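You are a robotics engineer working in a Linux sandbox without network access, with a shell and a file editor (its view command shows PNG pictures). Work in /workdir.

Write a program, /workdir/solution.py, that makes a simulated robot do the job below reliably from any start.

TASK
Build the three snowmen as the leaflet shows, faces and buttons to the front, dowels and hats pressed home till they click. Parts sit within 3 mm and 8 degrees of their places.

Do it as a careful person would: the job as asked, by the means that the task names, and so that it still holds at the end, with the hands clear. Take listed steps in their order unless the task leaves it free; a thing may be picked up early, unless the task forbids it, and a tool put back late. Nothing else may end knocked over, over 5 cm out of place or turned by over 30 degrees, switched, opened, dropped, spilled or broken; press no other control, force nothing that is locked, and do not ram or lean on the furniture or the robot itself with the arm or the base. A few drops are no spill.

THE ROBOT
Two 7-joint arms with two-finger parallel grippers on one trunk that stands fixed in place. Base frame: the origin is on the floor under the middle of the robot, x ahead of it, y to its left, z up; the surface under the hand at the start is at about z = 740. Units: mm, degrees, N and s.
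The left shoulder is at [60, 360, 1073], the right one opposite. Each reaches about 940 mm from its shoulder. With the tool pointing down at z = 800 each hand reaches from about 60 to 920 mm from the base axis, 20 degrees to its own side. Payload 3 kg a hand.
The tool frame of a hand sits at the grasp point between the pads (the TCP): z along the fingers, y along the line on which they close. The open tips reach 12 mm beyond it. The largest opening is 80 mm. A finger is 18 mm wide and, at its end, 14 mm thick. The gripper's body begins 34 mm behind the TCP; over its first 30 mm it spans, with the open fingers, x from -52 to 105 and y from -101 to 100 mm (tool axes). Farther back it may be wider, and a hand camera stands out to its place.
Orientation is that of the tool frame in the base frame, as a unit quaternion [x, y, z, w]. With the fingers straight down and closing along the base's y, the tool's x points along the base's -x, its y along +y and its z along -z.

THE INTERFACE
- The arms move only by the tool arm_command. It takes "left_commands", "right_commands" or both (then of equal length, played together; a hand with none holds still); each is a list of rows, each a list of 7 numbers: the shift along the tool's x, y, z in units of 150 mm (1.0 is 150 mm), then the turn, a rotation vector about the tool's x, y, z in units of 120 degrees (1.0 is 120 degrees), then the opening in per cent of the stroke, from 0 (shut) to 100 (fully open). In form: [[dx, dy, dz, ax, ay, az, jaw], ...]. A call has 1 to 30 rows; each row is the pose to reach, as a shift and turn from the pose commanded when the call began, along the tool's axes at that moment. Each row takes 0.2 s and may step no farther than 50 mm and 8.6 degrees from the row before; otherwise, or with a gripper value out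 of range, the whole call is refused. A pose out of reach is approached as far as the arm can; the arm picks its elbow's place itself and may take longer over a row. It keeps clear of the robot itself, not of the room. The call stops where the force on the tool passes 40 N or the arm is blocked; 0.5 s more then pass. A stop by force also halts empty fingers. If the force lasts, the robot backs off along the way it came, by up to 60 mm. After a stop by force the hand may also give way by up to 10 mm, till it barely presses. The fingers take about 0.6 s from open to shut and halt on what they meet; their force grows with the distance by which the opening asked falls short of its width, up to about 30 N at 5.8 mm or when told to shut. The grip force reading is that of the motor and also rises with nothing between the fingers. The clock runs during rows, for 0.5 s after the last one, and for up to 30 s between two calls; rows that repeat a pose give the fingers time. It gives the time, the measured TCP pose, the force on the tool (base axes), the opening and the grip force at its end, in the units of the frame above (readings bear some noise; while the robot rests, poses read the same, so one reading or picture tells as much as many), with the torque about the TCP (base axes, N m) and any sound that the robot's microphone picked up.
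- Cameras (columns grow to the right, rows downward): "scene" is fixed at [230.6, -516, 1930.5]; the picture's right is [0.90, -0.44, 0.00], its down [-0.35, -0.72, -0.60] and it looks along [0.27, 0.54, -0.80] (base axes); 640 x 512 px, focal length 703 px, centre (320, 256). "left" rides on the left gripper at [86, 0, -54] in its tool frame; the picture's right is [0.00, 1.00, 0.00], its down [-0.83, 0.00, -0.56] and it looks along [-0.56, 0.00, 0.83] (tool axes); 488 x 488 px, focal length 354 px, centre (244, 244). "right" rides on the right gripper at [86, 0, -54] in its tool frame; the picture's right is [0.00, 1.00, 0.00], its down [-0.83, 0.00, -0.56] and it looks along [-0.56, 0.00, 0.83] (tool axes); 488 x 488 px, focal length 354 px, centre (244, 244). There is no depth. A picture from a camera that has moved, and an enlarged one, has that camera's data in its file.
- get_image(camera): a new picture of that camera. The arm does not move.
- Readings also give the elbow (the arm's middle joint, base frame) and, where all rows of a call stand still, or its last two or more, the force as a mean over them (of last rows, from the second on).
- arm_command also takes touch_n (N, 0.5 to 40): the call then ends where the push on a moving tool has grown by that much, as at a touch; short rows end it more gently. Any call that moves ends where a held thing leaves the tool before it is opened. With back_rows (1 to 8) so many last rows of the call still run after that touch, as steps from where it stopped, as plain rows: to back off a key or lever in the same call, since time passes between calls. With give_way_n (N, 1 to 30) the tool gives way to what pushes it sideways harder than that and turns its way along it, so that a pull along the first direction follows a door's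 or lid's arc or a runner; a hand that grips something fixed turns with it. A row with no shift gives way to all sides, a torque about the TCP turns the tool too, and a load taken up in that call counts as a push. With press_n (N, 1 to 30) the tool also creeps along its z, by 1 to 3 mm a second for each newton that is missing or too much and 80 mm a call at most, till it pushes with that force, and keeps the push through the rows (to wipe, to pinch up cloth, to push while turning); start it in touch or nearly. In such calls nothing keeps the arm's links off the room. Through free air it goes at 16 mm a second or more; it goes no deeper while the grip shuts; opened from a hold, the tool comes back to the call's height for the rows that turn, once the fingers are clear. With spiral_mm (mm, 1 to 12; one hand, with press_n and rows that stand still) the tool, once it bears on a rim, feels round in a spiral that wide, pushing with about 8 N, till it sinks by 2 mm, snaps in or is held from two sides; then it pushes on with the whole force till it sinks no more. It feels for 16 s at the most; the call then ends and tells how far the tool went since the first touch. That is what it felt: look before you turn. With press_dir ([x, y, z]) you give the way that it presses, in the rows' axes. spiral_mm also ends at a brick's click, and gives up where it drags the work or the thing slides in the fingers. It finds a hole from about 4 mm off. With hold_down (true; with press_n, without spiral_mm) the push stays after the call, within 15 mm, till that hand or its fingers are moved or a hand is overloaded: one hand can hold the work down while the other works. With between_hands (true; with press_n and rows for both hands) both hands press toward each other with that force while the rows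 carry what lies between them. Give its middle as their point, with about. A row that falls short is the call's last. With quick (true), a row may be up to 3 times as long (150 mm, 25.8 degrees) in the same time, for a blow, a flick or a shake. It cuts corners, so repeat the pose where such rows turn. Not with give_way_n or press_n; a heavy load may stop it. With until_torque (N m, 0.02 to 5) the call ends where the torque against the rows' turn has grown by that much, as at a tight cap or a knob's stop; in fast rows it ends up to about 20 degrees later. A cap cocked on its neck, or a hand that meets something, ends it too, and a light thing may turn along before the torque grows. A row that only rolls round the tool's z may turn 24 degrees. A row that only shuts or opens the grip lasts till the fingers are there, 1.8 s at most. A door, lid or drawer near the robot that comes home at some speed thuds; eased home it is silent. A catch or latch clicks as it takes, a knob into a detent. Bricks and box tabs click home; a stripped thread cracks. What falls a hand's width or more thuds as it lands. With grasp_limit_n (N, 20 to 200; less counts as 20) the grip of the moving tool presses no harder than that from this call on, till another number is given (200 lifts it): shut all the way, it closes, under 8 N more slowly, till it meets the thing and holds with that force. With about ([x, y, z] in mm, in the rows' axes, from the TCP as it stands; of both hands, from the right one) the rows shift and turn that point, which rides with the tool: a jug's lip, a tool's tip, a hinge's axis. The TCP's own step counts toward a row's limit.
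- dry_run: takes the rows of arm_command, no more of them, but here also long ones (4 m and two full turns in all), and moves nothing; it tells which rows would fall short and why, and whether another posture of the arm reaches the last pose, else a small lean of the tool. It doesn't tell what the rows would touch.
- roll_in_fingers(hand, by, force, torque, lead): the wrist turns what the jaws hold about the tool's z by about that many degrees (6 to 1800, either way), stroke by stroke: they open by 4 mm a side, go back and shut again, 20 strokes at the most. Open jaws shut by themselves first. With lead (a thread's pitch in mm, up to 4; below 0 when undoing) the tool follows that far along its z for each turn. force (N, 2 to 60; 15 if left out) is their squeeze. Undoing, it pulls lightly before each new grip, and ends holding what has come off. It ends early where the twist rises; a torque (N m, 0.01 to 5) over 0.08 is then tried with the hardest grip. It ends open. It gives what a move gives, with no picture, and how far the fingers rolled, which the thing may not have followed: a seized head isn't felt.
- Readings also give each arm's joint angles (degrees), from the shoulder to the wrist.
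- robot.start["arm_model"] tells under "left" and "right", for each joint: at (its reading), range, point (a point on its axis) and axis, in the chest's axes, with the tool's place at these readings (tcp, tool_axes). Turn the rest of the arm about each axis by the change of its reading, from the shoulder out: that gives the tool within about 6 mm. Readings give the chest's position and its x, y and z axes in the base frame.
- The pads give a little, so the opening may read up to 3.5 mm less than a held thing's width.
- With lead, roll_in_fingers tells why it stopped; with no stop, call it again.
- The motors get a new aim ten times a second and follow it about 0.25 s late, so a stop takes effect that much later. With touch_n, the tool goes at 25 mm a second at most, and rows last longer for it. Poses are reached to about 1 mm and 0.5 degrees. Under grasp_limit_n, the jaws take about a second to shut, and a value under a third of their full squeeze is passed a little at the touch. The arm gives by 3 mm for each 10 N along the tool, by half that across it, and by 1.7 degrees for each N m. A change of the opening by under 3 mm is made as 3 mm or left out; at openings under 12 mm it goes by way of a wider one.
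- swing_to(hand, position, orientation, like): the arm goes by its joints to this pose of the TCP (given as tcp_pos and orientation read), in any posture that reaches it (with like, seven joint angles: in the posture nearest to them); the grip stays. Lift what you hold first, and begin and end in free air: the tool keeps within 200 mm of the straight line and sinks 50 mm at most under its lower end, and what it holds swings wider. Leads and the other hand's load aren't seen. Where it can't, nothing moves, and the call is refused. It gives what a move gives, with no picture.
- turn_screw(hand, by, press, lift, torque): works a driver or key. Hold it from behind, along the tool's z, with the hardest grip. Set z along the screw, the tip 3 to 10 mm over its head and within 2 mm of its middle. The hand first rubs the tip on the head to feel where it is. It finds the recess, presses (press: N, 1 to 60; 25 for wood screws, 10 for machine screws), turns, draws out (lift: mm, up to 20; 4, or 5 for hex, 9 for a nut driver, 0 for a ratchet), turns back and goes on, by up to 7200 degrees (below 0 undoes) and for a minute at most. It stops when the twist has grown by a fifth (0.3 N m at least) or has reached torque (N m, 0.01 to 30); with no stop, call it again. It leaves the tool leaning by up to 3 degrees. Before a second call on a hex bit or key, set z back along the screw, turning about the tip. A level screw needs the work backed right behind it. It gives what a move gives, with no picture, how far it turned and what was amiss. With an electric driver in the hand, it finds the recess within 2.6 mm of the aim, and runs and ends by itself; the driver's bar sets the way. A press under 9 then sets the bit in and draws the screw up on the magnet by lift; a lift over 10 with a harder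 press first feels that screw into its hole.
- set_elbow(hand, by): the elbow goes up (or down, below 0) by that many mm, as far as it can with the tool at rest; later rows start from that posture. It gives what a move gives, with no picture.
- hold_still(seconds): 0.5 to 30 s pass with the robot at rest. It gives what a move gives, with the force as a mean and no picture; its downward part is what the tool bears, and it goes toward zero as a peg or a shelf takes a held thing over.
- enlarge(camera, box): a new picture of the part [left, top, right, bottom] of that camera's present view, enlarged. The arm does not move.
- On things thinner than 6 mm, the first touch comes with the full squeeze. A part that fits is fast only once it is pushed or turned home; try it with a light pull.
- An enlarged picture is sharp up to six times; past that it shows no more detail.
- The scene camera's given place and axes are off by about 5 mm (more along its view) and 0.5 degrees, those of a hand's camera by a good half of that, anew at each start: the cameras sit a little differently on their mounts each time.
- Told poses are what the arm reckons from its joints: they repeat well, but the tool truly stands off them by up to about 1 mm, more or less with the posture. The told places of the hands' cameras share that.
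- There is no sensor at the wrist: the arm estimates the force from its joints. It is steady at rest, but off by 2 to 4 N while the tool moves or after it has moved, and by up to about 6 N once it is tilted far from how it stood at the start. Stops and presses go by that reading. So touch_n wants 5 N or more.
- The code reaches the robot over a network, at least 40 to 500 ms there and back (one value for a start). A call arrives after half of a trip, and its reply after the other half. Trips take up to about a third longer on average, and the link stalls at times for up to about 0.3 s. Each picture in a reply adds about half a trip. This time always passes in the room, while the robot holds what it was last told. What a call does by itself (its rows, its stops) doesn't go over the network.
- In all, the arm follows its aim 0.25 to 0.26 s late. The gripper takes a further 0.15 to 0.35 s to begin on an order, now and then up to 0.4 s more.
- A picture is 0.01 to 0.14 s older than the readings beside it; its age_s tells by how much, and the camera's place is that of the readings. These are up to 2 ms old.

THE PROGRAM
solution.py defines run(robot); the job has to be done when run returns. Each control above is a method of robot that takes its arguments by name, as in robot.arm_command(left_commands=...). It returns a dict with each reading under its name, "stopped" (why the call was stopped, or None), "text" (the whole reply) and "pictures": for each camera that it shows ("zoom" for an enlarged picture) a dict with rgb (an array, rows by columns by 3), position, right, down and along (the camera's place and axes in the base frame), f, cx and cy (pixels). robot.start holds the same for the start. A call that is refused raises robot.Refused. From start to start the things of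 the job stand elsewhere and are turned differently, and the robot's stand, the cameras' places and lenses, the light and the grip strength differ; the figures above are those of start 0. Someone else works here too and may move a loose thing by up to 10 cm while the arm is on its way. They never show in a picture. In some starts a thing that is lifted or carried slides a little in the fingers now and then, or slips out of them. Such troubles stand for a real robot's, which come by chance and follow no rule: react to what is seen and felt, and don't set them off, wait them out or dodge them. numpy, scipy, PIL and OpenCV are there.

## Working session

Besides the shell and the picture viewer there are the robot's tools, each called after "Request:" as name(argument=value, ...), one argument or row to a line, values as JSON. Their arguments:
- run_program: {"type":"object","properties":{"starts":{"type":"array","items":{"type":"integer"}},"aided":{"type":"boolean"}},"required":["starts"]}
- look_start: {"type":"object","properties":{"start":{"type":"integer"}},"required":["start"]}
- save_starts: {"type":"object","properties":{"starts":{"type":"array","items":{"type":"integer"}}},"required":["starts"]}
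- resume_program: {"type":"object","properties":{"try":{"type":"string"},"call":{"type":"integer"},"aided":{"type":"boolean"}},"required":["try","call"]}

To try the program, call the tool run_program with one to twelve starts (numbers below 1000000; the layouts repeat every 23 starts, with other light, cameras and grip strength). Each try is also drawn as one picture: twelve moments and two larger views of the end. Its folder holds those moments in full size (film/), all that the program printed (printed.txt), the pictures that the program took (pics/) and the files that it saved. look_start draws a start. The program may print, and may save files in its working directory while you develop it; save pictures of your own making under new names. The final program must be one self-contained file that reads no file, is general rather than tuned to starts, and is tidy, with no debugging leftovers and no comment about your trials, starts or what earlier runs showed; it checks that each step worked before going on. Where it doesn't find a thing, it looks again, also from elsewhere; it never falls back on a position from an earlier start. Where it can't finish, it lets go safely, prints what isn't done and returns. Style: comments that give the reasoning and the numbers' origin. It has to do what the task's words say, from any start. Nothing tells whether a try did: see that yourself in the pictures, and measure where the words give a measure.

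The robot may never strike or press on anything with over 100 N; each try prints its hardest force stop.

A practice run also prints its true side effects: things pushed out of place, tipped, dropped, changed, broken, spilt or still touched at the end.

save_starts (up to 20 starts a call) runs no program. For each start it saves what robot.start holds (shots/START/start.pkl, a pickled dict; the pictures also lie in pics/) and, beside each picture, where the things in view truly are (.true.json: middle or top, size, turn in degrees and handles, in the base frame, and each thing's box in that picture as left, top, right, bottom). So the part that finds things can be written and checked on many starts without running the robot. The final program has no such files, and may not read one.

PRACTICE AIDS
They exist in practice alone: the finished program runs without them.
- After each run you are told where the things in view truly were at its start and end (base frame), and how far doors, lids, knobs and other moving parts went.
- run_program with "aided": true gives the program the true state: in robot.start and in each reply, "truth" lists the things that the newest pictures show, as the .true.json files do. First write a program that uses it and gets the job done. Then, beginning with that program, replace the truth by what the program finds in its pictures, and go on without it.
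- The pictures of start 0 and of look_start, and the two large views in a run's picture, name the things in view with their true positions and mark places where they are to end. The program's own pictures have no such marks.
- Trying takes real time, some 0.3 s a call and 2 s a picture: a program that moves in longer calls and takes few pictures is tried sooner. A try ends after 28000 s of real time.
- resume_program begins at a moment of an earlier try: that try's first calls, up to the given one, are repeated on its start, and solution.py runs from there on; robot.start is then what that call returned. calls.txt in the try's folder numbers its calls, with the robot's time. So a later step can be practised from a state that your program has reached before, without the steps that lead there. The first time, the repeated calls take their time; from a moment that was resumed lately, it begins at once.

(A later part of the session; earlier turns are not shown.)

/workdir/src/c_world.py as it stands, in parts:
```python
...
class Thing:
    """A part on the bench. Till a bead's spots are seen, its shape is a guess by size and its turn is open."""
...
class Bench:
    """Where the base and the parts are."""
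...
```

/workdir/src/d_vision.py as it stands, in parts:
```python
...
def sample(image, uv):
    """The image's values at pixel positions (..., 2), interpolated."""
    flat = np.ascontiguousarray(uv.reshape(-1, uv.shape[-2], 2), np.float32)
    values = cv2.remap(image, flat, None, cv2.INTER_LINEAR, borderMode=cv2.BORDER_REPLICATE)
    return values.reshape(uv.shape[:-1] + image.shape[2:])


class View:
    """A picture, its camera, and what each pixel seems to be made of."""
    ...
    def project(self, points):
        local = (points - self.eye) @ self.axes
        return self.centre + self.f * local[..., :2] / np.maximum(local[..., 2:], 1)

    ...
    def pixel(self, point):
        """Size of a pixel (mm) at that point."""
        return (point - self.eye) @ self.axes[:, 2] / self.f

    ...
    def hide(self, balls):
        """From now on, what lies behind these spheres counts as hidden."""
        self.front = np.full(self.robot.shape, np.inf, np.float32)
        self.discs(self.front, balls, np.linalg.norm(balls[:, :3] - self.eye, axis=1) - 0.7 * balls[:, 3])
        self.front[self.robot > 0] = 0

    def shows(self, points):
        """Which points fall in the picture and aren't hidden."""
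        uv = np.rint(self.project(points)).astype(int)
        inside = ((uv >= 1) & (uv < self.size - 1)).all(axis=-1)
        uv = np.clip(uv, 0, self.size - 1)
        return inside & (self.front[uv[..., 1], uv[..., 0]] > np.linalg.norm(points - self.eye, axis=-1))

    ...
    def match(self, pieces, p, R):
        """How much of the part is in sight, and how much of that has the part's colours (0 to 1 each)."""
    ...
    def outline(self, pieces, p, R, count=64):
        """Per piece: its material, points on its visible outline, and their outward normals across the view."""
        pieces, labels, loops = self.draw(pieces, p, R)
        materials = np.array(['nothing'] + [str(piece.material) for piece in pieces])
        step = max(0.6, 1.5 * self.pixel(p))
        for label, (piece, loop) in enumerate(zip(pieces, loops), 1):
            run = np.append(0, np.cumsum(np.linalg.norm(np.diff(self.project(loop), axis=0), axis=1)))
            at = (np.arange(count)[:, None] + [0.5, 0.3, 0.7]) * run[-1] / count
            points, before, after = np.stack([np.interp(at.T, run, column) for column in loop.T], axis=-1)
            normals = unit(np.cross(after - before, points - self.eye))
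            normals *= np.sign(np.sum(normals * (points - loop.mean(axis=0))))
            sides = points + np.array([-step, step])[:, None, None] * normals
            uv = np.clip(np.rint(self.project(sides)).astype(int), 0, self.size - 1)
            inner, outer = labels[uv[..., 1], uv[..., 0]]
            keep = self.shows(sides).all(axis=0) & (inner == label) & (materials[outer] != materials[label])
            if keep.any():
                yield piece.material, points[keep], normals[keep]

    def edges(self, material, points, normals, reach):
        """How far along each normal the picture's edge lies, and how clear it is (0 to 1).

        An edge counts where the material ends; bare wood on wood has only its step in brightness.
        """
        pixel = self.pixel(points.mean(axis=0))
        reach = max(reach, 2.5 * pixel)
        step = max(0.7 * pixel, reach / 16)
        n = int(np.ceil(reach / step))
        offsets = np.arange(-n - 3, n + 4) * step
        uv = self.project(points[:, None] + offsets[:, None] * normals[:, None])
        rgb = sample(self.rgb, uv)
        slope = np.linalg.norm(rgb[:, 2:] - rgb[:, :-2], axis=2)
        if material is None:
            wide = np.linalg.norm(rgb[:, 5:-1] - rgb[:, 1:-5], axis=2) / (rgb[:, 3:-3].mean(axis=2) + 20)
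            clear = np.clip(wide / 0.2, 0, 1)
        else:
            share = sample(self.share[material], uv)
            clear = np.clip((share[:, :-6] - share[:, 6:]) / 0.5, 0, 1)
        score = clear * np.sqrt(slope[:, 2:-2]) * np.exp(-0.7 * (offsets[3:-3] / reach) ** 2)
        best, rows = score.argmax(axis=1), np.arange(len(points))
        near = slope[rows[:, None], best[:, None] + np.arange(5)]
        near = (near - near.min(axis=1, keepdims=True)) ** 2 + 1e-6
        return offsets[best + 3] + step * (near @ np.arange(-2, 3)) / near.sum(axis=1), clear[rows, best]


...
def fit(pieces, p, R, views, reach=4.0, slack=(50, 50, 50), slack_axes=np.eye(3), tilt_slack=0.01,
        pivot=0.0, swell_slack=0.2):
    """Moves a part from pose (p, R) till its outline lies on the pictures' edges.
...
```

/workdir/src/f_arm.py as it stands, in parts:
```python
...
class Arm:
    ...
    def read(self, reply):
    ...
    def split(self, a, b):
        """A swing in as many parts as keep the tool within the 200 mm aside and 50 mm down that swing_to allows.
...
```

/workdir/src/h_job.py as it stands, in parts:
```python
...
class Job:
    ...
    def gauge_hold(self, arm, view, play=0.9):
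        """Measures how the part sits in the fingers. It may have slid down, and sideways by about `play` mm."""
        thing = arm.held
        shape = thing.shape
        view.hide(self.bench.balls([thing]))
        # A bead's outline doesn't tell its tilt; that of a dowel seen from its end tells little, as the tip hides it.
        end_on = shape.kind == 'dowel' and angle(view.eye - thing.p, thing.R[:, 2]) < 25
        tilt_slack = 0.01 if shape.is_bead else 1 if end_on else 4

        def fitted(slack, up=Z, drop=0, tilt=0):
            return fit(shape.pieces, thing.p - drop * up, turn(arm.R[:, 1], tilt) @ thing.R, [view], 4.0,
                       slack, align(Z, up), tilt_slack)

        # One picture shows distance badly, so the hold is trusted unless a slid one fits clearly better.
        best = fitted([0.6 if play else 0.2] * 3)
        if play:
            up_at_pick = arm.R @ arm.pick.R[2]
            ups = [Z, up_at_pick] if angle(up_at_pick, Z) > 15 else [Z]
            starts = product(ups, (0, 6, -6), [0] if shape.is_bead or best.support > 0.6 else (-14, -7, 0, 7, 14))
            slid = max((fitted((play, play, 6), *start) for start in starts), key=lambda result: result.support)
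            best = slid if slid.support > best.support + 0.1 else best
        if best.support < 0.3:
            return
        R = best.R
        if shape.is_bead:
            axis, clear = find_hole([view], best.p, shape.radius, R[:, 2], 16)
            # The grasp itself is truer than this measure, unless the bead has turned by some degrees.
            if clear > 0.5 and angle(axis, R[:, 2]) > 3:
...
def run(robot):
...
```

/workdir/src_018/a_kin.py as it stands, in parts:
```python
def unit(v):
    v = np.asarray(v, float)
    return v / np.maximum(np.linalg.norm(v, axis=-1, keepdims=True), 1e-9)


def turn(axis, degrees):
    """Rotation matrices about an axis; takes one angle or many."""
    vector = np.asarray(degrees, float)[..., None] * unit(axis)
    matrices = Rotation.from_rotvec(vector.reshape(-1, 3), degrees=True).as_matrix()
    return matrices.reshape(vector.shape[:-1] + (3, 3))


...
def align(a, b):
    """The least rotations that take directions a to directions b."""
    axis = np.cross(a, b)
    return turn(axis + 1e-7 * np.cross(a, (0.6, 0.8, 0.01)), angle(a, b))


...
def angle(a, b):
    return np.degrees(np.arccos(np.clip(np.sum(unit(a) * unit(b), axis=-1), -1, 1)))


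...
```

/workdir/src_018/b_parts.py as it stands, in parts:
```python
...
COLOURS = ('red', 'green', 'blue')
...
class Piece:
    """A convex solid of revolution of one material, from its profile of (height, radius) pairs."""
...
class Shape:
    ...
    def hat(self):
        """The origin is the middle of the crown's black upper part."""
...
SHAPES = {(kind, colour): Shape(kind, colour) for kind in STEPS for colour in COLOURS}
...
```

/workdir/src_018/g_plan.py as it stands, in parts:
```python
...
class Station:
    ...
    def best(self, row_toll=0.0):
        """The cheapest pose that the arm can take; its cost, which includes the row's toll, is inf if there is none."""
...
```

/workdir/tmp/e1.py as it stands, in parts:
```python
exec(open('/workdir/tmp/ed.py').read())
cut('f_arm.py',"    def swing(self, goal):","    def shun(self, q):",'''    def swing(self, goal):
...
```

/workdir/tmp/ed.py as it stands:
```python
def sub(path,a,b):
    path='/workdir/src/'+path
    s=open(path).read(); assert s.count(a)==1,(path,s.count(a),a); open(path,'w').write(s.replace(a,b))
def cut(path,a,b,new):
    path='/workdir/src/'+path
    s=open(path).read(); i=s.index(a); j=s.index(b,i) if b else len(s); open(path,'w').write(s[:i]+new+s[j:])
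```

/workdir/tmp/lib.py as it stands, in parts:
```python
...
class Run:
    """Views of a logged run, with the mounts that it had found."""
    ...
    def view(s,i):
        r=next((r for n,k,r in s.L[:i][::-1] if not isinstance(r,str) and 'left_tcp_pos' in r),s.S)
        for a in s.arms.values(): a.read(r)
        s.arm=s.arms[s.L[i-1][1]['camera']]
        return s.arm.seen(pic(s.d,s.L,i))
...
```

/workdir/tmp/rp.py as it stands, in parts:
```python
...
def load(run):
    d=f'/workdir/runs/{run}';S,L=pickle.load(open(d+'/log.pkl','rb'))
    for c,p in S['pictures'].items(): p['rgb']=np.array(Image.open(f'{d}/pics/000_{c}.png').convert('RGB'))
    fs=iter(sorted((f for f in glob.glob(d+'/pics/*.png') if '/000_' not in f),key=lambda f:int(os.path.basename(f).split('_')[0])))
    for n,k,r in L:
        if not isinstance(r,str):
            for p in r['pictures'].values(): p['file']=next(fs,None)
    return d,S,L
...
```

```bash
cd /workdir && cat > tmp/t62.py <<'EOF'
exec(open('/workdir/tmp/lib.py').read())
import os
from types import SimpleNamespace as NS
cases=[]
for name in sorted(os.listdir('runs')):
    if name[:3] not in('015','017','018'): continue
    lines=[l for l in open(f'runs/{name}/dev.txt') if 'survey' not in l]
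    cur=None;seq=[]
    for l in lines:
        m=re.match(r'\[(\d+)-(\d+)\] t\d+ grasp (\w+) (\w+) (\w+) (\w+)',l)
        if m: cur=m[3] if m[4]=='dowel' else None; seq=[]; continue
        m=re.match(r'\[(\d+)-(\d+)\] t\d+ gauge_hold hold \[(.*?)\] axis (\[.*?\])',l)
        if m and cur: seq.append((int(m[2]),np.array(m[3].split(),float),np.array(eval(m[4]))))
        if cur and re.search(r' enter $',l) and len(seq)==2: cases.append((name,cur,seq[0][0],seq[1][0],seq[1][1],seq[1][2]))
for i,z in (87,89),(95,97),(103,105): cases.append(('018_start74','green',i,z,np.array([0,0,3.4]),np.array([.3,0,-.954])))
out=[];last=None
for name,col,i,z,hold,ax in cases:
    if name!=last: run=Run(name);last=name
    for j in i,z:
        v=run.view(j);a=run.arm
        v.share={k:v.share[k].astype(np.float32) for k in(col,)};v.light=None
        out.append((name,col,j,j==z,v.__dict__,a.p,a.R,hold,unit(ax)))
print(len(out));pickle.dump(out,open('tmp/dowels.pkl','wb'))
EOF
time python3 tmp/t62.py; ls -la tmp/dowels.pkl
cat > tmp/t63.py <<'EOF'
exec(open('/workdir/tmp/lib.py').read())
from types import SimpleNamespace as NS
D=pickle.load(open('tmp/dowels.pkl','rb'))
part=int(sys.argv[1])
job=Job.__new__(Job);job.bench=Bench();job.bench.balls=lambda *a:np.zeros((0,4))
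res={}
for name,col,j,zoom,vd,p,R,hold,ax in D:
    v=View.__new__(View);v.__dict__.update(vd);sh=SHAPES['dowel',col]
    if zoom!=part: continue
    for tilt,drop in ([(0,0),(2,0),(-2,0),(5,0),(-5,0)] if zoom else [(0,0),(2,0),(-2,0),(6,0),(-6,0),(12,0),(-12,0),(0,5)]):
        a0=turn(Y,tilt)@ax;h0=hold+drop*ax
        t=Thing(sh,p+R@h0,R@align(Z,a0));arm=NS(held=t,p=p,R=R,pick=NS(R=R),hold=(h0,align(Z,a0)))
        job.gauge_hold(arm,v,0 if zoom else 0.9)
        e=arm.hold[0]+sh.low*arm.hold[1][:,2]-(hold+sh.low*ax);e=np.linalg.norm(e-(e@ax)*ax)
        res.setdefault((tilt,drop),[]).append(e)
        if e>5 and (tilt,drop)==(0,0): print(name,col,j,round(e,1))
for k,e in res.items(): e=np.array(e);print(part,k,len(e),'median %.1f'%np.median(e),'>2:',(e>2).sum(),'>4:',(e>4).sum(),'>8:',(e>8).sum())
EOF
time (python3 tmp/t63.py 0 > tmp/o1 & python3 tmp/t63.py 1 > tmp/o2; wait); cat tmp/o1 tmp/o2
```

```text
212
-rw-r--r-- 1 agent agent 1060408141 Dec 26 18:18 tmp/dowels.pkl
018_start72 green 66 6.7
018_start74 green 103 15.5
0 (0, 0) 106 median 0.7 >2: 13 >4: 5 >8: 1
0 (2, 0) 106 median 2.0 >2: 55 >4: 36 >8: 6
0 (-2, 0) 106 median 0.8 >2: 26 >4: 16 >8: 3
0 (6, 0) 106 median 12.5 >2: 94 >4: 93 >8: 90
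0 (-6, 0) 106 median 8.2 >2: 95 >4: 91 >8: 55
0 (12, 0) 106 median 12.7 >2: 91 >4: 89 >8: 66
0 (-12, 0) 106 median 10.5 >2: 96 >4: 92 >8: 67
0 (0, 5) 106 median 1.1 >2: 31 >4: 24 >8: 17
1 (0, 0) 106 median 0.1 >2: 0 >4: 0 >8: 0
1 (2, 0) 106 median 4.3 >2: 81 >4: 58 >8: 1
1 (-2, 0) 106 median 0.1 >2: 4 >4: 2 >8: 0
1 (5, 0) 106 median 10.0 >2: 103 >4: 103 >8: 73
1 (-5, 0) 106 median 1.0 >2: 41 >4: 33 >8: 14
real	0m27.957s
user	0m24.132s
sys	0m3.612s

real	0m23.620s
user	0m26.141s
sys	0m0.920s
```

```bash
cd /workdir && grep -n "pieces\[" src/*.py && cat > tmp/t64.py <<'EOF'
exec(open('/workdir/tmp/lib.py').read())
from types import SimpleNamespace as NS
D=pickle.load(open('tmp/dowels.pkl','rb'))
part=int(sys.argv[1]);FOOT=float(sys.argv[2])
out=[]
for name,col,j,zoom,vd,p,R,hold,ax in D:
    v=View.__new__(View);v.__dict__.update(vd);sh=SHAPES['dowel',col];v.hide(np.zeros((0,4)))
    if zoom!=part: continue
    r=4;foot=sh.low
    pieces=[Piece(None,[(foot,r-1.2),(foot+1.5,r),(foot+FOOT,r)]),Piece(None,[(foot+FOOT,r),(-16,r)]),sh.pieces[1]]
    rows=[]
    for tilt in np.arange(-14,14.1,2)+0.7:
        a0=turn(Y,tilt)@ax
        f=fit(pieces,p+R@hold,R@align(Z,a0),[v],4.0,[.6]*3,np.eye(3),4)
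        h,a=(f.p-p)@R,R.T@f.R[:,2]
        e=h+sh.low*a-(hold+sh.low*ax);e=(e@np.array([ax[2],0,-ax[0]]))
        # support of the foot alone
        o=[x for x in v.outline(pieces,f.p,f.R) if x[0] is None and ((x[1]-f.p)@f.R[:,2]).max()<foot+FOOT+.1]
        fs=0
        if o:
            off,cl=v.edges(None,o[0][1]+f.swell*o[0][2],o[0][2],1.0);fs=(cl*(np.abs(off)<1.5*max(.4,v.pixel(f.p)))).mean()
        rows.append((tilt,e,f.support,fs))
    out.append((name,col,j,np.array(rows)))
pickle.dump(out,open(f'tmp/o64_{part}.pkl','wb'))
for col in 2,3:
    marg=[]
    for name,c,j,r in out:
        good=np.abs(r[:,1])<3
        marg.append((r[good,col].max(initial=0)-r[~good,col].max(initial=0),r[good,col].max(initial=0)))
    m=np.array(marg);print(part,'score',col,'margin pct',np.percentile(m[:,0],[0,5,10,25,50]),'neg',(m[:,0]<0).sum(),'true',np.percentile(m[:,1],[0,5,10,25,50]))
EOF
for F in 3 6; do echo FOOT $F; (python3 tmp/t64.py 0 $F > tmp/o1 & python3 tmp/t64.py 1 $F > tmp/o2; wait); cat tmp/o1 tmp/o2; done
```

```text
src/e_find.py:141:        band += list(view.share[thing.shape.colour][labels == 1 + pieces.index(thing.shape.pieces[1])])
src/e_find.py:174:    blobs = [(blob.mean(axis=0), len(blob)) for blob in view.blobs(shape.pieces[-1].material, free)]
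src/e_find.py:379:    middle = triangulate(bench, views, shapes[0].pieces[-1].material, near)
src/h_job.py:340:        dowel, pieces = stack[0], stack[0].shape.pieces[1:]
src/h_job.py:445:        brim, places, sides = [Piece(None, hat.shape.pieces[0].profile)], [], []
FOOT 3
0 score 2 margin pct [-0.96 -0.24 -0.2  -0.1  -0.06] neg 81 true [0.   0.64 0.73 0.78 0.85]
0 score 3 margin pct [-1.   -1.   -1.   -1.   -0.08] neg 54 true [0. 0. 0. 0. 0.]
1 score 2 margin pct [-0.33 -0.05 -0.04 -0.01  0.02] neg 38 true [0.   0.76 0.82 0.86 0.91]
1 score 3 margin pct [-1.   -1.   -1.   -0.23 -0.05] neg 54 true [0. 0. 0. 0. 0.]
FOOT 6
0 score 2 margin pct [-0.78 -0.18 -0.12 -0.03  0.02] neg 39 true [0.   0.68 0.71 0.78 0.82]
0 score 3 margin pct [-1.   -0.89 -0.55 -0.36 -0.15] neg 72 true [0.   0.   0.   0.56 0.83]
1 score 2 margin pct [-0.33 -0.04 -0.03 -0.01  0.01] neg 39 true [0.   0.77 0.87 0.91 0.94]
1 score 3 margin pct [-1.   -0.08 -0.04 -0.01  0.  ] neg 43 true [0.   0.   0.62 0.99 1.  ]
```

```bash
cd /workdir && cat > tmp/t64.py <<'EOF'
exec(open('/workdir/tmp/lib.py').read())
from types import SimpleNamespace as NS
D=pickle.load(open('tmp/dowels.pkl','rb'))
part=int(sys.argv[1]);CAP=float(sys.argv[2])
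src=open('src/d_vision.py').read().replace("np.cumsum(np.linalg.norm(np.diff(self.project(loop), axis=0), axis=1))","np.cumsum(np.minimum(np.linalg.norm(np.diff(self.project(loop), axis=0), axis=1),CAP/self.pixel(p)))")
exec(src)
out=[]
for name,col,j,zoom,vd,p,R,hold,ax in D:
    v=View.__new__(View);v.__dict__.update(vd);sh=SHAPES['dowel',col];v.hide(np.zeros((0,4)))
    if zoom!=part: continue
    pieces=sh.pieces
    rows=[]
    for tilt in np.arange(-14,14.1,2)+0.7:
        a0=turn(Y,tilt)@ax
        f=fit(pieces,p+R@hold,R@align(Z,a0),[v],4.0,[.6]*3,np.eye(3),4)
        h,a=(f.p-p)@R,R.T@f.R[:,2]
        e=h+sh.low*a-(hold+sh.low*ax);e=(e@np.array([ax[2],0,-ax[0]]))
        fs=0;ss=0
        for m,P,N in v.outline(pieces,f.p,f.R):
            if m is None:
                off,cl=v.edges(None,P+f.swell*N,N,1.0);g=cl*(np.abs(off)<1.5*max(.4,v.pixel(f.p)))
                end=(P-f.p)@f.R[:,2]<sh.low+2
                if end.any(): fs=g[end].mean()
                if (~end).any(): ss=g[~end].mean()
        rows.append((tilt,e,f.support,fs,fs+ss))
    out.append((name,col,j,np.array(rows)))
pickle.dump(out,open(f'tmp/o64_{part}.pkl','wb'))
for col in 2,3,4:
    marg=[]
    for name,c,j,r in out:
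        good=np.abs(r[:,1])<3
        marg.append((r[good,col].max(initial=0)-r[~good,col].max(initial=0),r[good,col].max(initial=0)))
    m=np.array(marg);print(part,'score',col,'margin pct',np.percentile(m[:,0],[0,5,10,25,50]),'neg',(m[:,0]<0).sum(),'true',np.percentile(m[:,1],[0,5,10,25,50]))
EOF
for F in 1000 20 8; do echo CAP $F; (python3 tmp/t64.py 0 $F > tmp/o1 & python3 tmp/t64.py 1 $F > tmp/o2; wait); cat tmp/o1 tmp/o2; done
```

```text
CAP 1000
0 score 2 margin pct [-0.93 -0.21 -0.17 -0.1  -0.05] neg 72 true [0.   0.68 0.74 0.78 0.84]
0 score 3 margin pct [-1.   -0.5  -0.44 -0.26 -0.03] neg 56 true [0.   0.41 0.5  0.66 0.87]
0 score 4 margin pct [-1.68 -0.38 -0.33 -0.16  0.02] neg 44 true [0.   1.08 1.3  1.41 1.69]
1 score 2 margin pct [-0.33 -0.04 -0.03 -0.01  0.03] neg 32 true [0.   0.76 0.82 0.86 0.9 ]
1 score 3 margin pct [-0.62 -0.01  0.    0.    0.  ] neg 6 true [0.38 0.93 0.99 1.   1.  ]
1 score 4 margin pct [-0.62 -0.07 -0.04 -0.01  0.05] neg 35 true [0.5  1.73 1.78 1.82 1.88]
CAP 20
0 score 2 margin pct [-0.9  -0.2  -0.16 -0.09 -0.04] neg 69 true [0.   0.7  0.73 0.79 0.84]
0 score 3 margin pct [-1.   -0.49 -0.41 -0.25 -0.07] neg 62 true [0.   0.46 0.52 0.67 0.86]
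0 score 4 margin pct [-1.67 -0.42 -0.3  -0.14  0.  ] neg 49 true [0.   1.23 1.29 1.44 1.67]
1 score 2 margin pct [-0.33 -0.05 -0.04 -0.01  0.03] neg 35 true [0.   0.77 0.84 0.87 0.91]
1 score 3 margin pct [-0.62 -0.03  0.    0.    0.  ] neg 9 true [0.38 0.96 0.98 1.   1.  ]
1 score 4 margin pct [-0.62 -0.07 -0.05 -0.01  0.05] neg 34 true [0.5  1.76 1.79 1.84 1.89]
CAP 8
0 score 2 margin pct [-0.88 -0.18 -0.16 -0.08  0.  ] neg 50 true [0.   0.69 0.71 0.77 0.84]
0 score 3 margin pct [-1.   -0.52 -0.47 -0.29 -0.13] neg 62 true [0.   0.48 0.52 0.66 0.85]
0 score 4 margin pct [-1.65 -0.41 -0.3  -0.18  0.  ] neg 49 true [0.   1.26 1.3  1.44 1.65]
1 score 2 margin pct [-0.33 -0.03 -0.02 -0.01  0.02] neg 39 true [0.   0.84 0.87 0.91 0.94]
1 score 3 margin pct [-0.08 -0.02 -0.02  0.    0.  ] neg 23 true [0.8  0.96 0.98 1.   1.  ]
1 score 4 margin pct [-0.53 -0.06 -0.05 -0.01  0.04] neg 37 true [0.8  1.75 1.78 1.84 1.91]
```

```bash
cd /workdir && cat > tmp/t65.py <<'EOF'
exec(open('/workdir/tmp/lib.py').read())
from types import SimpleNamespace as NS
D=pickle.load(open('tmp/dowels.pkl','rb'))
def variant(name):
    d=open('src/d_vision.py').read();h=open('src/h_job.py').read()
    if 'cap' in name: d=d.replace("np.cumsum(np.linalg.norm(np.diff(self.project(loop), axis=0), axis=1))","np.cumsum(np.minimum(np.linalg.norm(np.diff(self.project(loop), axis=0), axis=1),20/self.pixel(p)))")
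    if 'nostart' in name: h=h.replace("[0] if shape.is_bead or best.support > 0.6 else","[0] if shape.is_bead or shape.kind=='dowel' or best.support > 0.6 else")
    if 'stiff' in name: h=h.replace("1 if end_on else 4","1 if end_on or play else 4")
    if 'reach' in name: h=h.replace("[view], 4.0,\n                       slack","[view], 4.0 if play else 7.0,\n                       slack")
    exec(d,globals());exec(h,globals())
for vn in sys.argv[1:]:
    variant(vn)
    job=Job.__new__(Job);job.bench=Bench();job.bench.balls=lambda *a:np.zeros((0,4))
    res={}
    for w,z in zip(D[::2],D[1::2]):
        hold,ax=w[7:9];sh=SHAPES['dowel',w[1]]
        for tilt,drop in [(0,0),(1,0),(-1,0),(2,0),(-2,0),(4,0),(-4,0),(0,5)]:
            H=hold+drop*ax,align(Z,turn(Y,tilt)@ax)
            for name,col,j,zoom,vd,p,R,_,_ in w,z:
                v=View.__new__(View);v.__dict__.update(vd)
                t=Thing(sh,p+R@H[0],R@H[1]);arm=NS(held=t,p=p,R=R,pick=NS(R=R),hold=H)
                job.gauge_hold(arm,v,0 if zoom else 0.9);H=arm.hold
            e=H[0]+sh.low*H[1][:,2]-(hold+sh.low*ax);e=np.linalg.norm(e-(e@ax)*ax)
            res.setdefault((tilt,drop),[]).append(e)
    print(vn.ljust(28),' '.join(f'{k[0]}/{k[1]}: {(np.array(e)>1.5).sum():3d}' for k,e in res.items()),flush=True)
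EOF
(python3 tmp/t65.py old nostart nostart_stiff nostart_stiff_reach > tmp/o1 & python3 tmp/t65.py cap_nostart cap_nostart_stiff cap_nostart_reach cap_nostart_stiff_reach > tmp/o2; wait); cat tmp/o1 tmp/o2
```

```text
old                          0/0:   6 1/0:  13 -1/0:   3 2/0:  39 -2/0:   5 4/0:  85 -4/0:  16 0/5:  16
nostart                      0/0:   5 1/0:  12 -1/0:   2 2/0:  35 -2/0:   5 4/0:  92 -4/0:  16 0/5:   7
nostart_stiff                0/0:   0 1/0:  10 -1/0:   1 2/0:  37 -2/0:   4 4/0: 100 -4/0:  14 0/5:   8
nostart_stiff_reach          0/0:   4 1/0:  20 -1/0:   3 2/0:  42 -2/0:   3 4/0:  92 -4/0:   9 0/5:  13
cap_nostart                  0/0:   6 1/0:  11 -1/0:   2 2/0:  35 -2/0:   4 4/0:  93 -4/0:  12 0/5:   5
cap_nostart_stiff            0/0:   4 1/0:  11 -1/0:   1 2/0:  36 -2/0:   4 4/0:  98 -4/0:  13 0/5:   6
cap_nostart_reach            0/0:  10 1/0:  17 -1/0:   7 2/0:  35 -2/0:   6 4/0:  89 -4/0:   9 0/5:  10
cap_nostart_stiff_reach      0/0:  10 1/0:  16 -1/0:   4 2/0:  36 -2/0:   3 4/0:  91 -4/0:   9 0/5:  12
```

```bash
cd /workdir && python3 - <<'EOF'
s=open('tmp/t65.py').read()
s=s.replace("    exec(d,globals())","""    if 'bare' in name: d=d.replace("clear = np.clip(wide / 0.2, 0, 1)","clear = np.clip(wide / 0.2, 0, 1) * (1 - sum(sample(s, uv[:, :-6]) for s in self.share.values()))")
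    if 'dark' in name: d=d.replace("        else:\\n            share = sample(self.share[material], uv)","            clear = clear * expit((rgb[:, :-6].max(axis=2) - 45) / 6)\\n        else:\\n            share = sample(self.share[material], uv)")
    exec(d,globals())""")
open('tmp/t65.py','w').write(s)
EOF
(python3 tmp/t65.py nostart_stiff_bare nostart_stiff_bare_reach nostart_stiff_bare_dark nostart_stiff_bare_dark_reach > tmp/o1 & python3 tmp/t65.py cap_nostart_stiff_bare cap_nostart_stiff_bare_reach cap_nostart_bare_reach cap_nostart_stiff_bare_dark_reach > tmp/o2; wait); cat tmp/o1 tmp/o2
```

```text
nostart_stiff_bare           0/0:   0 1/0:   6 -1/0:   1 2/0:  25 -2/0:   4 4/0:  85 -4/0:  12 0/5:   8
nostart_stiff_bare_reach     0/0:   4 1/0:  15 -1/0:   3 2/0:  30 -2/0:   1 4/0:  78 -4/0:   4 0/5:  13
nostart_stiff_bare_dark      0/0:   0 1/0:   1 -1/0:   0 2/0:   8 -2/0:   1 4/0:  78 -4/0:  13 0/5:   8
nostart_stiff_bare_dark_reach 0/0:   0 1/0:   0 -1/0:   0 2/0:   2 -2/0:   1 4/0:  10 -4/0:   5 0/5:   8
cap_nostart_stiff_bare       0/0:   4 1/0:  10 -1/0:   2 2/0:  22 -2/0:   4 4/0:  82 -4/0:  10 0/5:   6
cap_nostart_stiff_bare_reach 0/0:   9 1/0:  13 -1/0:   4 2/0:  21 -2/0:   1 4/0:  76 -4/0:   4 0/5:  10
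cap_nostart_bare_reach       0/0:  10 1/0:  16 -1/0:   6 2/0:  16 -2/0:   3 4/0:  70 -4/0:   3 0/5:   9
cap_nostart_stiff_bare_dark_reach 0/0:   1 1/0:   1 -1/0:   1 2/0:   3 -2/0:   1 4/0:  13 -4/0:   5 0/5:   6
```

```bash
cd /workdir && python3 - <<'EOF'
exec(open('/workdir/tmp/ed.py').read())
sub('src/d_vision.py','''        An edge counts where the material ends; bare wood on wood has only its step in brightness.
''','''        An edge counts where the material ends. Of any other, such as bare wood on wood, only its step in tone shows.
''')
sub('src/d_vision.py','''        if material is None:
            wide = np.linalg.norm(rgb[:, 5:-1] - rgb[:, 1:-5], axis=2) / (rgb[:, 3:-3].mean(axis=2) + 20)
            clear = np.clip(wide / 0.2, 0, 1)
        else:
            share = sample(self.share[material], uv)
            clear = np.clip((share[:, :-6] - share[:, 6:]) / 0.5, 0, 1)
''','''        if material in self.share:
            share = sample(self.share[material], uv)
            clear = np.clip((share[:, :-6] - share[:, 6:]) / 0.5, 0, 1)
        else:
            wide = np.linalg.norm(rgb[:, 5:-1] - rgb[:, 1:-5], axis=2) / (rgb[:, 3:-3].mean(axis=2) + 20)
            clear = np.clip(wide / 0.2, 0, 1)
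        if material is None:
            # Bare wood is neither painted nor dark, unlike the ring and the hole right behind a dowel's foot.
            paint = sum(sample(self.share[colour], uv[:, :-6]) for colour in COLOURS)
            clear *= (1 - paint) * expit((rgb[:, :-6].max(axis=2) - 45) / 6)
''')
sub('src/h_job.py',"[Piece(None, hat.shape.pieces[0].profile)]","[Piece('any', hat.shape.pieces[0].profile)]")
cut('src/h_job.py',"        # A bead's outline doesn't tell its tilt;","            slid = max(",'''        # A bead's outline doesn't tell its tilt. A dowel's shows only by its foot, and that only in an enlarged
        # picture (taken with no play) in which the tip doesn't hide it.
        tilt_slack = 0.01 if shape.is_bead else 4
        if shape.kind == 'dowel' and (play or angle(view.eye - thing.p, thing.R[:, 2]) < 25):
            tilt_slack = max(play, 1)

        def fitted(slack, up=Z, drop=0, tilt=0):
            return fit(shape.pieces, thing.p - drop * up, turn(arm.R[:, 1], tilt) @ thing.R, [view], 4.0 if play else 7.0,
                       slack, align(Z, up), tilt_slack)

        # One picture shows distance badly, so the hold is trusted unless a slid one fits clearly better.
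        best = fitted([0.6 if play else 0.2] * 3)
        if play:
            up_at_pick = arm.R @ arm.pick.R[2]
            ups = [Z, up_at_pick] if angle(up_at_pick, Z) > 15 else [Z]
            may_be_tipped = shape.kind in ('scarf', 'hat') and best.support < 0.6
            starts = product(ups, (0, 6, -6), (-14, -7, 0, 7, 14) if may_be_tipped else [0])
''')
EOF
cat tmp/ed.py; sed -n '/def gauge_hold/,/def release/p' src/h_job.py
python3 - <<'EOF'
s=open('/workdir/tmp/t65.py').read()
s=s.replace("v.__dict__.update(vd)","v.__dict__.update(vd);v.share={**{c:0*vd['share'][col] for c in COLOURS},**vd['share']}")
open('/workdir/tmp/t65.py','w').write(s)
EOF
python3 tmp/t65.py new
```

```text
def sub(path,a,b):
    path='/workdir/src/'+path
    s=open(path).read(); assert s.count(a)==1,(path,s.count(a),a); open(path,'w').write(s.replace(a,b))
def cut(path,a,b,new):
    path='/workdir/src/'+path
    s=open(path).read(); i=s.index(a); j=s.index(b,i) if b else len(s); open(path,'w').write(s[:i]+new+s[j:])
    def gauge_hold(self, arm, view, play=0.9):
        """Measures how the part sits in the fingers. It may have slid down, and sideways by about `play` mm."""
        thing = arm.held
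        shape = thing.shape
        view.hide(self.bench.balls([thing]))
        # A bead's outline doesn't tell its tilt; that of a dowel seen from its end tells little, as the tip hides it.
        end_on = shape.kind == 'dowel' and angle(view.eye - thing.p, thing.R[:, 2]) < 25
        tilt_slack = 0.01 if shape.is_bead else 1 if end_on else 4

        def fitted(slack, up=Z, drop=0, tilt=0):
            return fit(shape.pieces, thing.p - drop * up, turn(arm.R[:, 1], tilt) @ thing.R, [view], 4.0,
                       slack, align(Z, up), tilt_slack)

        # One picture shows distance badly, so the hold is trusted unless a slid one fits clearly better.
        best = fitted([0.6 if play else 0.2] * 3)
        if play:
            up_at_pick = arm.R @ arm.pick.R[2]
            ups = [Z, up_at_pick] if angle(up_at_pick, Z) > 15 else [Z]
            starts = product(ups, (0, 6, -6), [0] if shape.is_bead or best.support > 0.6 else (-14, -7, 0, 7, 14))
            slid = max((fitted((play, play, 6), *start) for start in starts), key=lambda result: result.support)
            best = slid if slid.support > best.support + 0.1 else best
        if best.support < 0.3:
            return
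        R = best.R
        if shape.is_bead:
            axis, clear = find_hole([view], best.p, shape.radius, R[:, 2], 16)
            # The grasp itself is truer than this measure, unless the bead has turned by some degrees.
            if clear > 0.5 and angle(axis, R[:, 2]) > 3:
                R = align(R[:, 2], axis) @ R
        thing.p, thing.R = best.p, R
        arm.hold = (thing.p - arm.p) @ arm.R, arm.R.T @ R

    def release(self, arm, gap, rise):
new                          0/0:   6 1/0:  13 -1/0:   3 2/0:  39 -2/0:   5 4/0:  85 -4/0:  16 0/5:  16Traceback (most recent call last):
  File "<stdin>", line 2, in <module>
  File "<string>", line 3, in sub
FileNotFoundError: [Errno 2] No such file or directory: '/workdir/src/src/d_vision.py'
```

```bash
cd /workdir && python3 - <<'EOF'
exec(open('/workdir/tmp/ed.py').read())
sub('d_vision.py','''        An edge counts where the material ends; bare wood on wood has only its step in brightness.
''','''        An edge counts where the material ends. Of any other, such as bare wood on wood, only its step in tone shows.
''')
sub('d_vision.py','''        if material is None:
            wide = np.linalg.norm(rgb[:, 5:-1] - rgb[:, 1:-5], axis=2) / (rgb[:, 3:-3].mean(axis=2) + 20)
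            clear = np.clip(wide / 0.2, 0, 1)
        else:
            share = sample(self.share[material], uv)
            clear = np.clip((share[:, :-6] - share[:, 6:]) / 0.5, 0, 1)
''','''        if material in self.share:
            share = sample(self.share[material], uv)
            clear = np.clip((share[:, :-6] - share[:, 6:]) / 0.5, 0, 1)
        else:
            wide = np.linalg.norm(rgb[:, 5:-1] - rgb[:, 1:-5], axis=2) / (rgb[:, 3:-3].mean(axis=2) + 20)
            clear = np.clip(wide / 0.2, 0, 1)
        if material is None:
            # Bare wood is neither painted nor dark, unlike the ring and the hole right behind a dowel's foot.
            paint = sum(sample(self.share[colour], uv[:, :-6]) for colour in COLOURS)
            clear *= (1 - paint) * expit((rgb[:, :-6].max(axis=2) - 45) / 6)
''')
sub('h_job.py',"[Piece(None, hat.shape.pieces[0].profile)]","[Piece('any', hat.shape.pieces[0].profile)]")
cut('h_job.py',"        # A bead's outline doesn't tell its tilt;","            slid = max(",'''        # A bead's outline doesn't tell its tilt. A dowel's shows only by its foot, and that only in an enlarged
        # picture (taken with no play) in which the tip doesn't hide it.
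        tilt_slack = 0.01 if shape.is_bead else 4
        if shape.kind == 'dowel' and (play or angle(view.eye - thing.p, thing.R[:, 2]) < 25):
            tilt_slack = max(play, 1)

        def fitted(slack, up=Z, drop=0, tilt=0):
            return fit(shape.pieces, thing.p - drop * up, turn(arm.R[:, 1], tilt) @ thing.R, [view],
                       4.0 if play else 7.0, slack, align(Z, up), tilt_slack)

        # One picture shows distance badly, so the hold is trusted unless a slid one fits clearly better.
        best = fitted([0.6 if play else 0.2] * 3)
        if play:
            up_at_pick = arm.R @ arm.pick.R[2]
            ups = [Z, up_at_pick] if angle(up_at_pick, Z) > 15 else [Z]
            may_be_tipped = shape.kind in ('scarf', 'hat') and best.support < 0.6
            starts = product(ups, (0, 6, -6), (-14, -7, 0, 7, 14) if may_be_tipped else [0])
''')
EOF
python3 tmp/t65.py new; ./mk.sh dev; cp -r src src_019
```

```text
new                          0/0:   0 1/0:   0 -1/0:   0 2/0:   2 -2/0:   1 4/0:  10 -4/0:   5 0/5:   8
unused: ['time'] ['misses', 'clearness', 'new', 'fitted']
2318 solution.py
```

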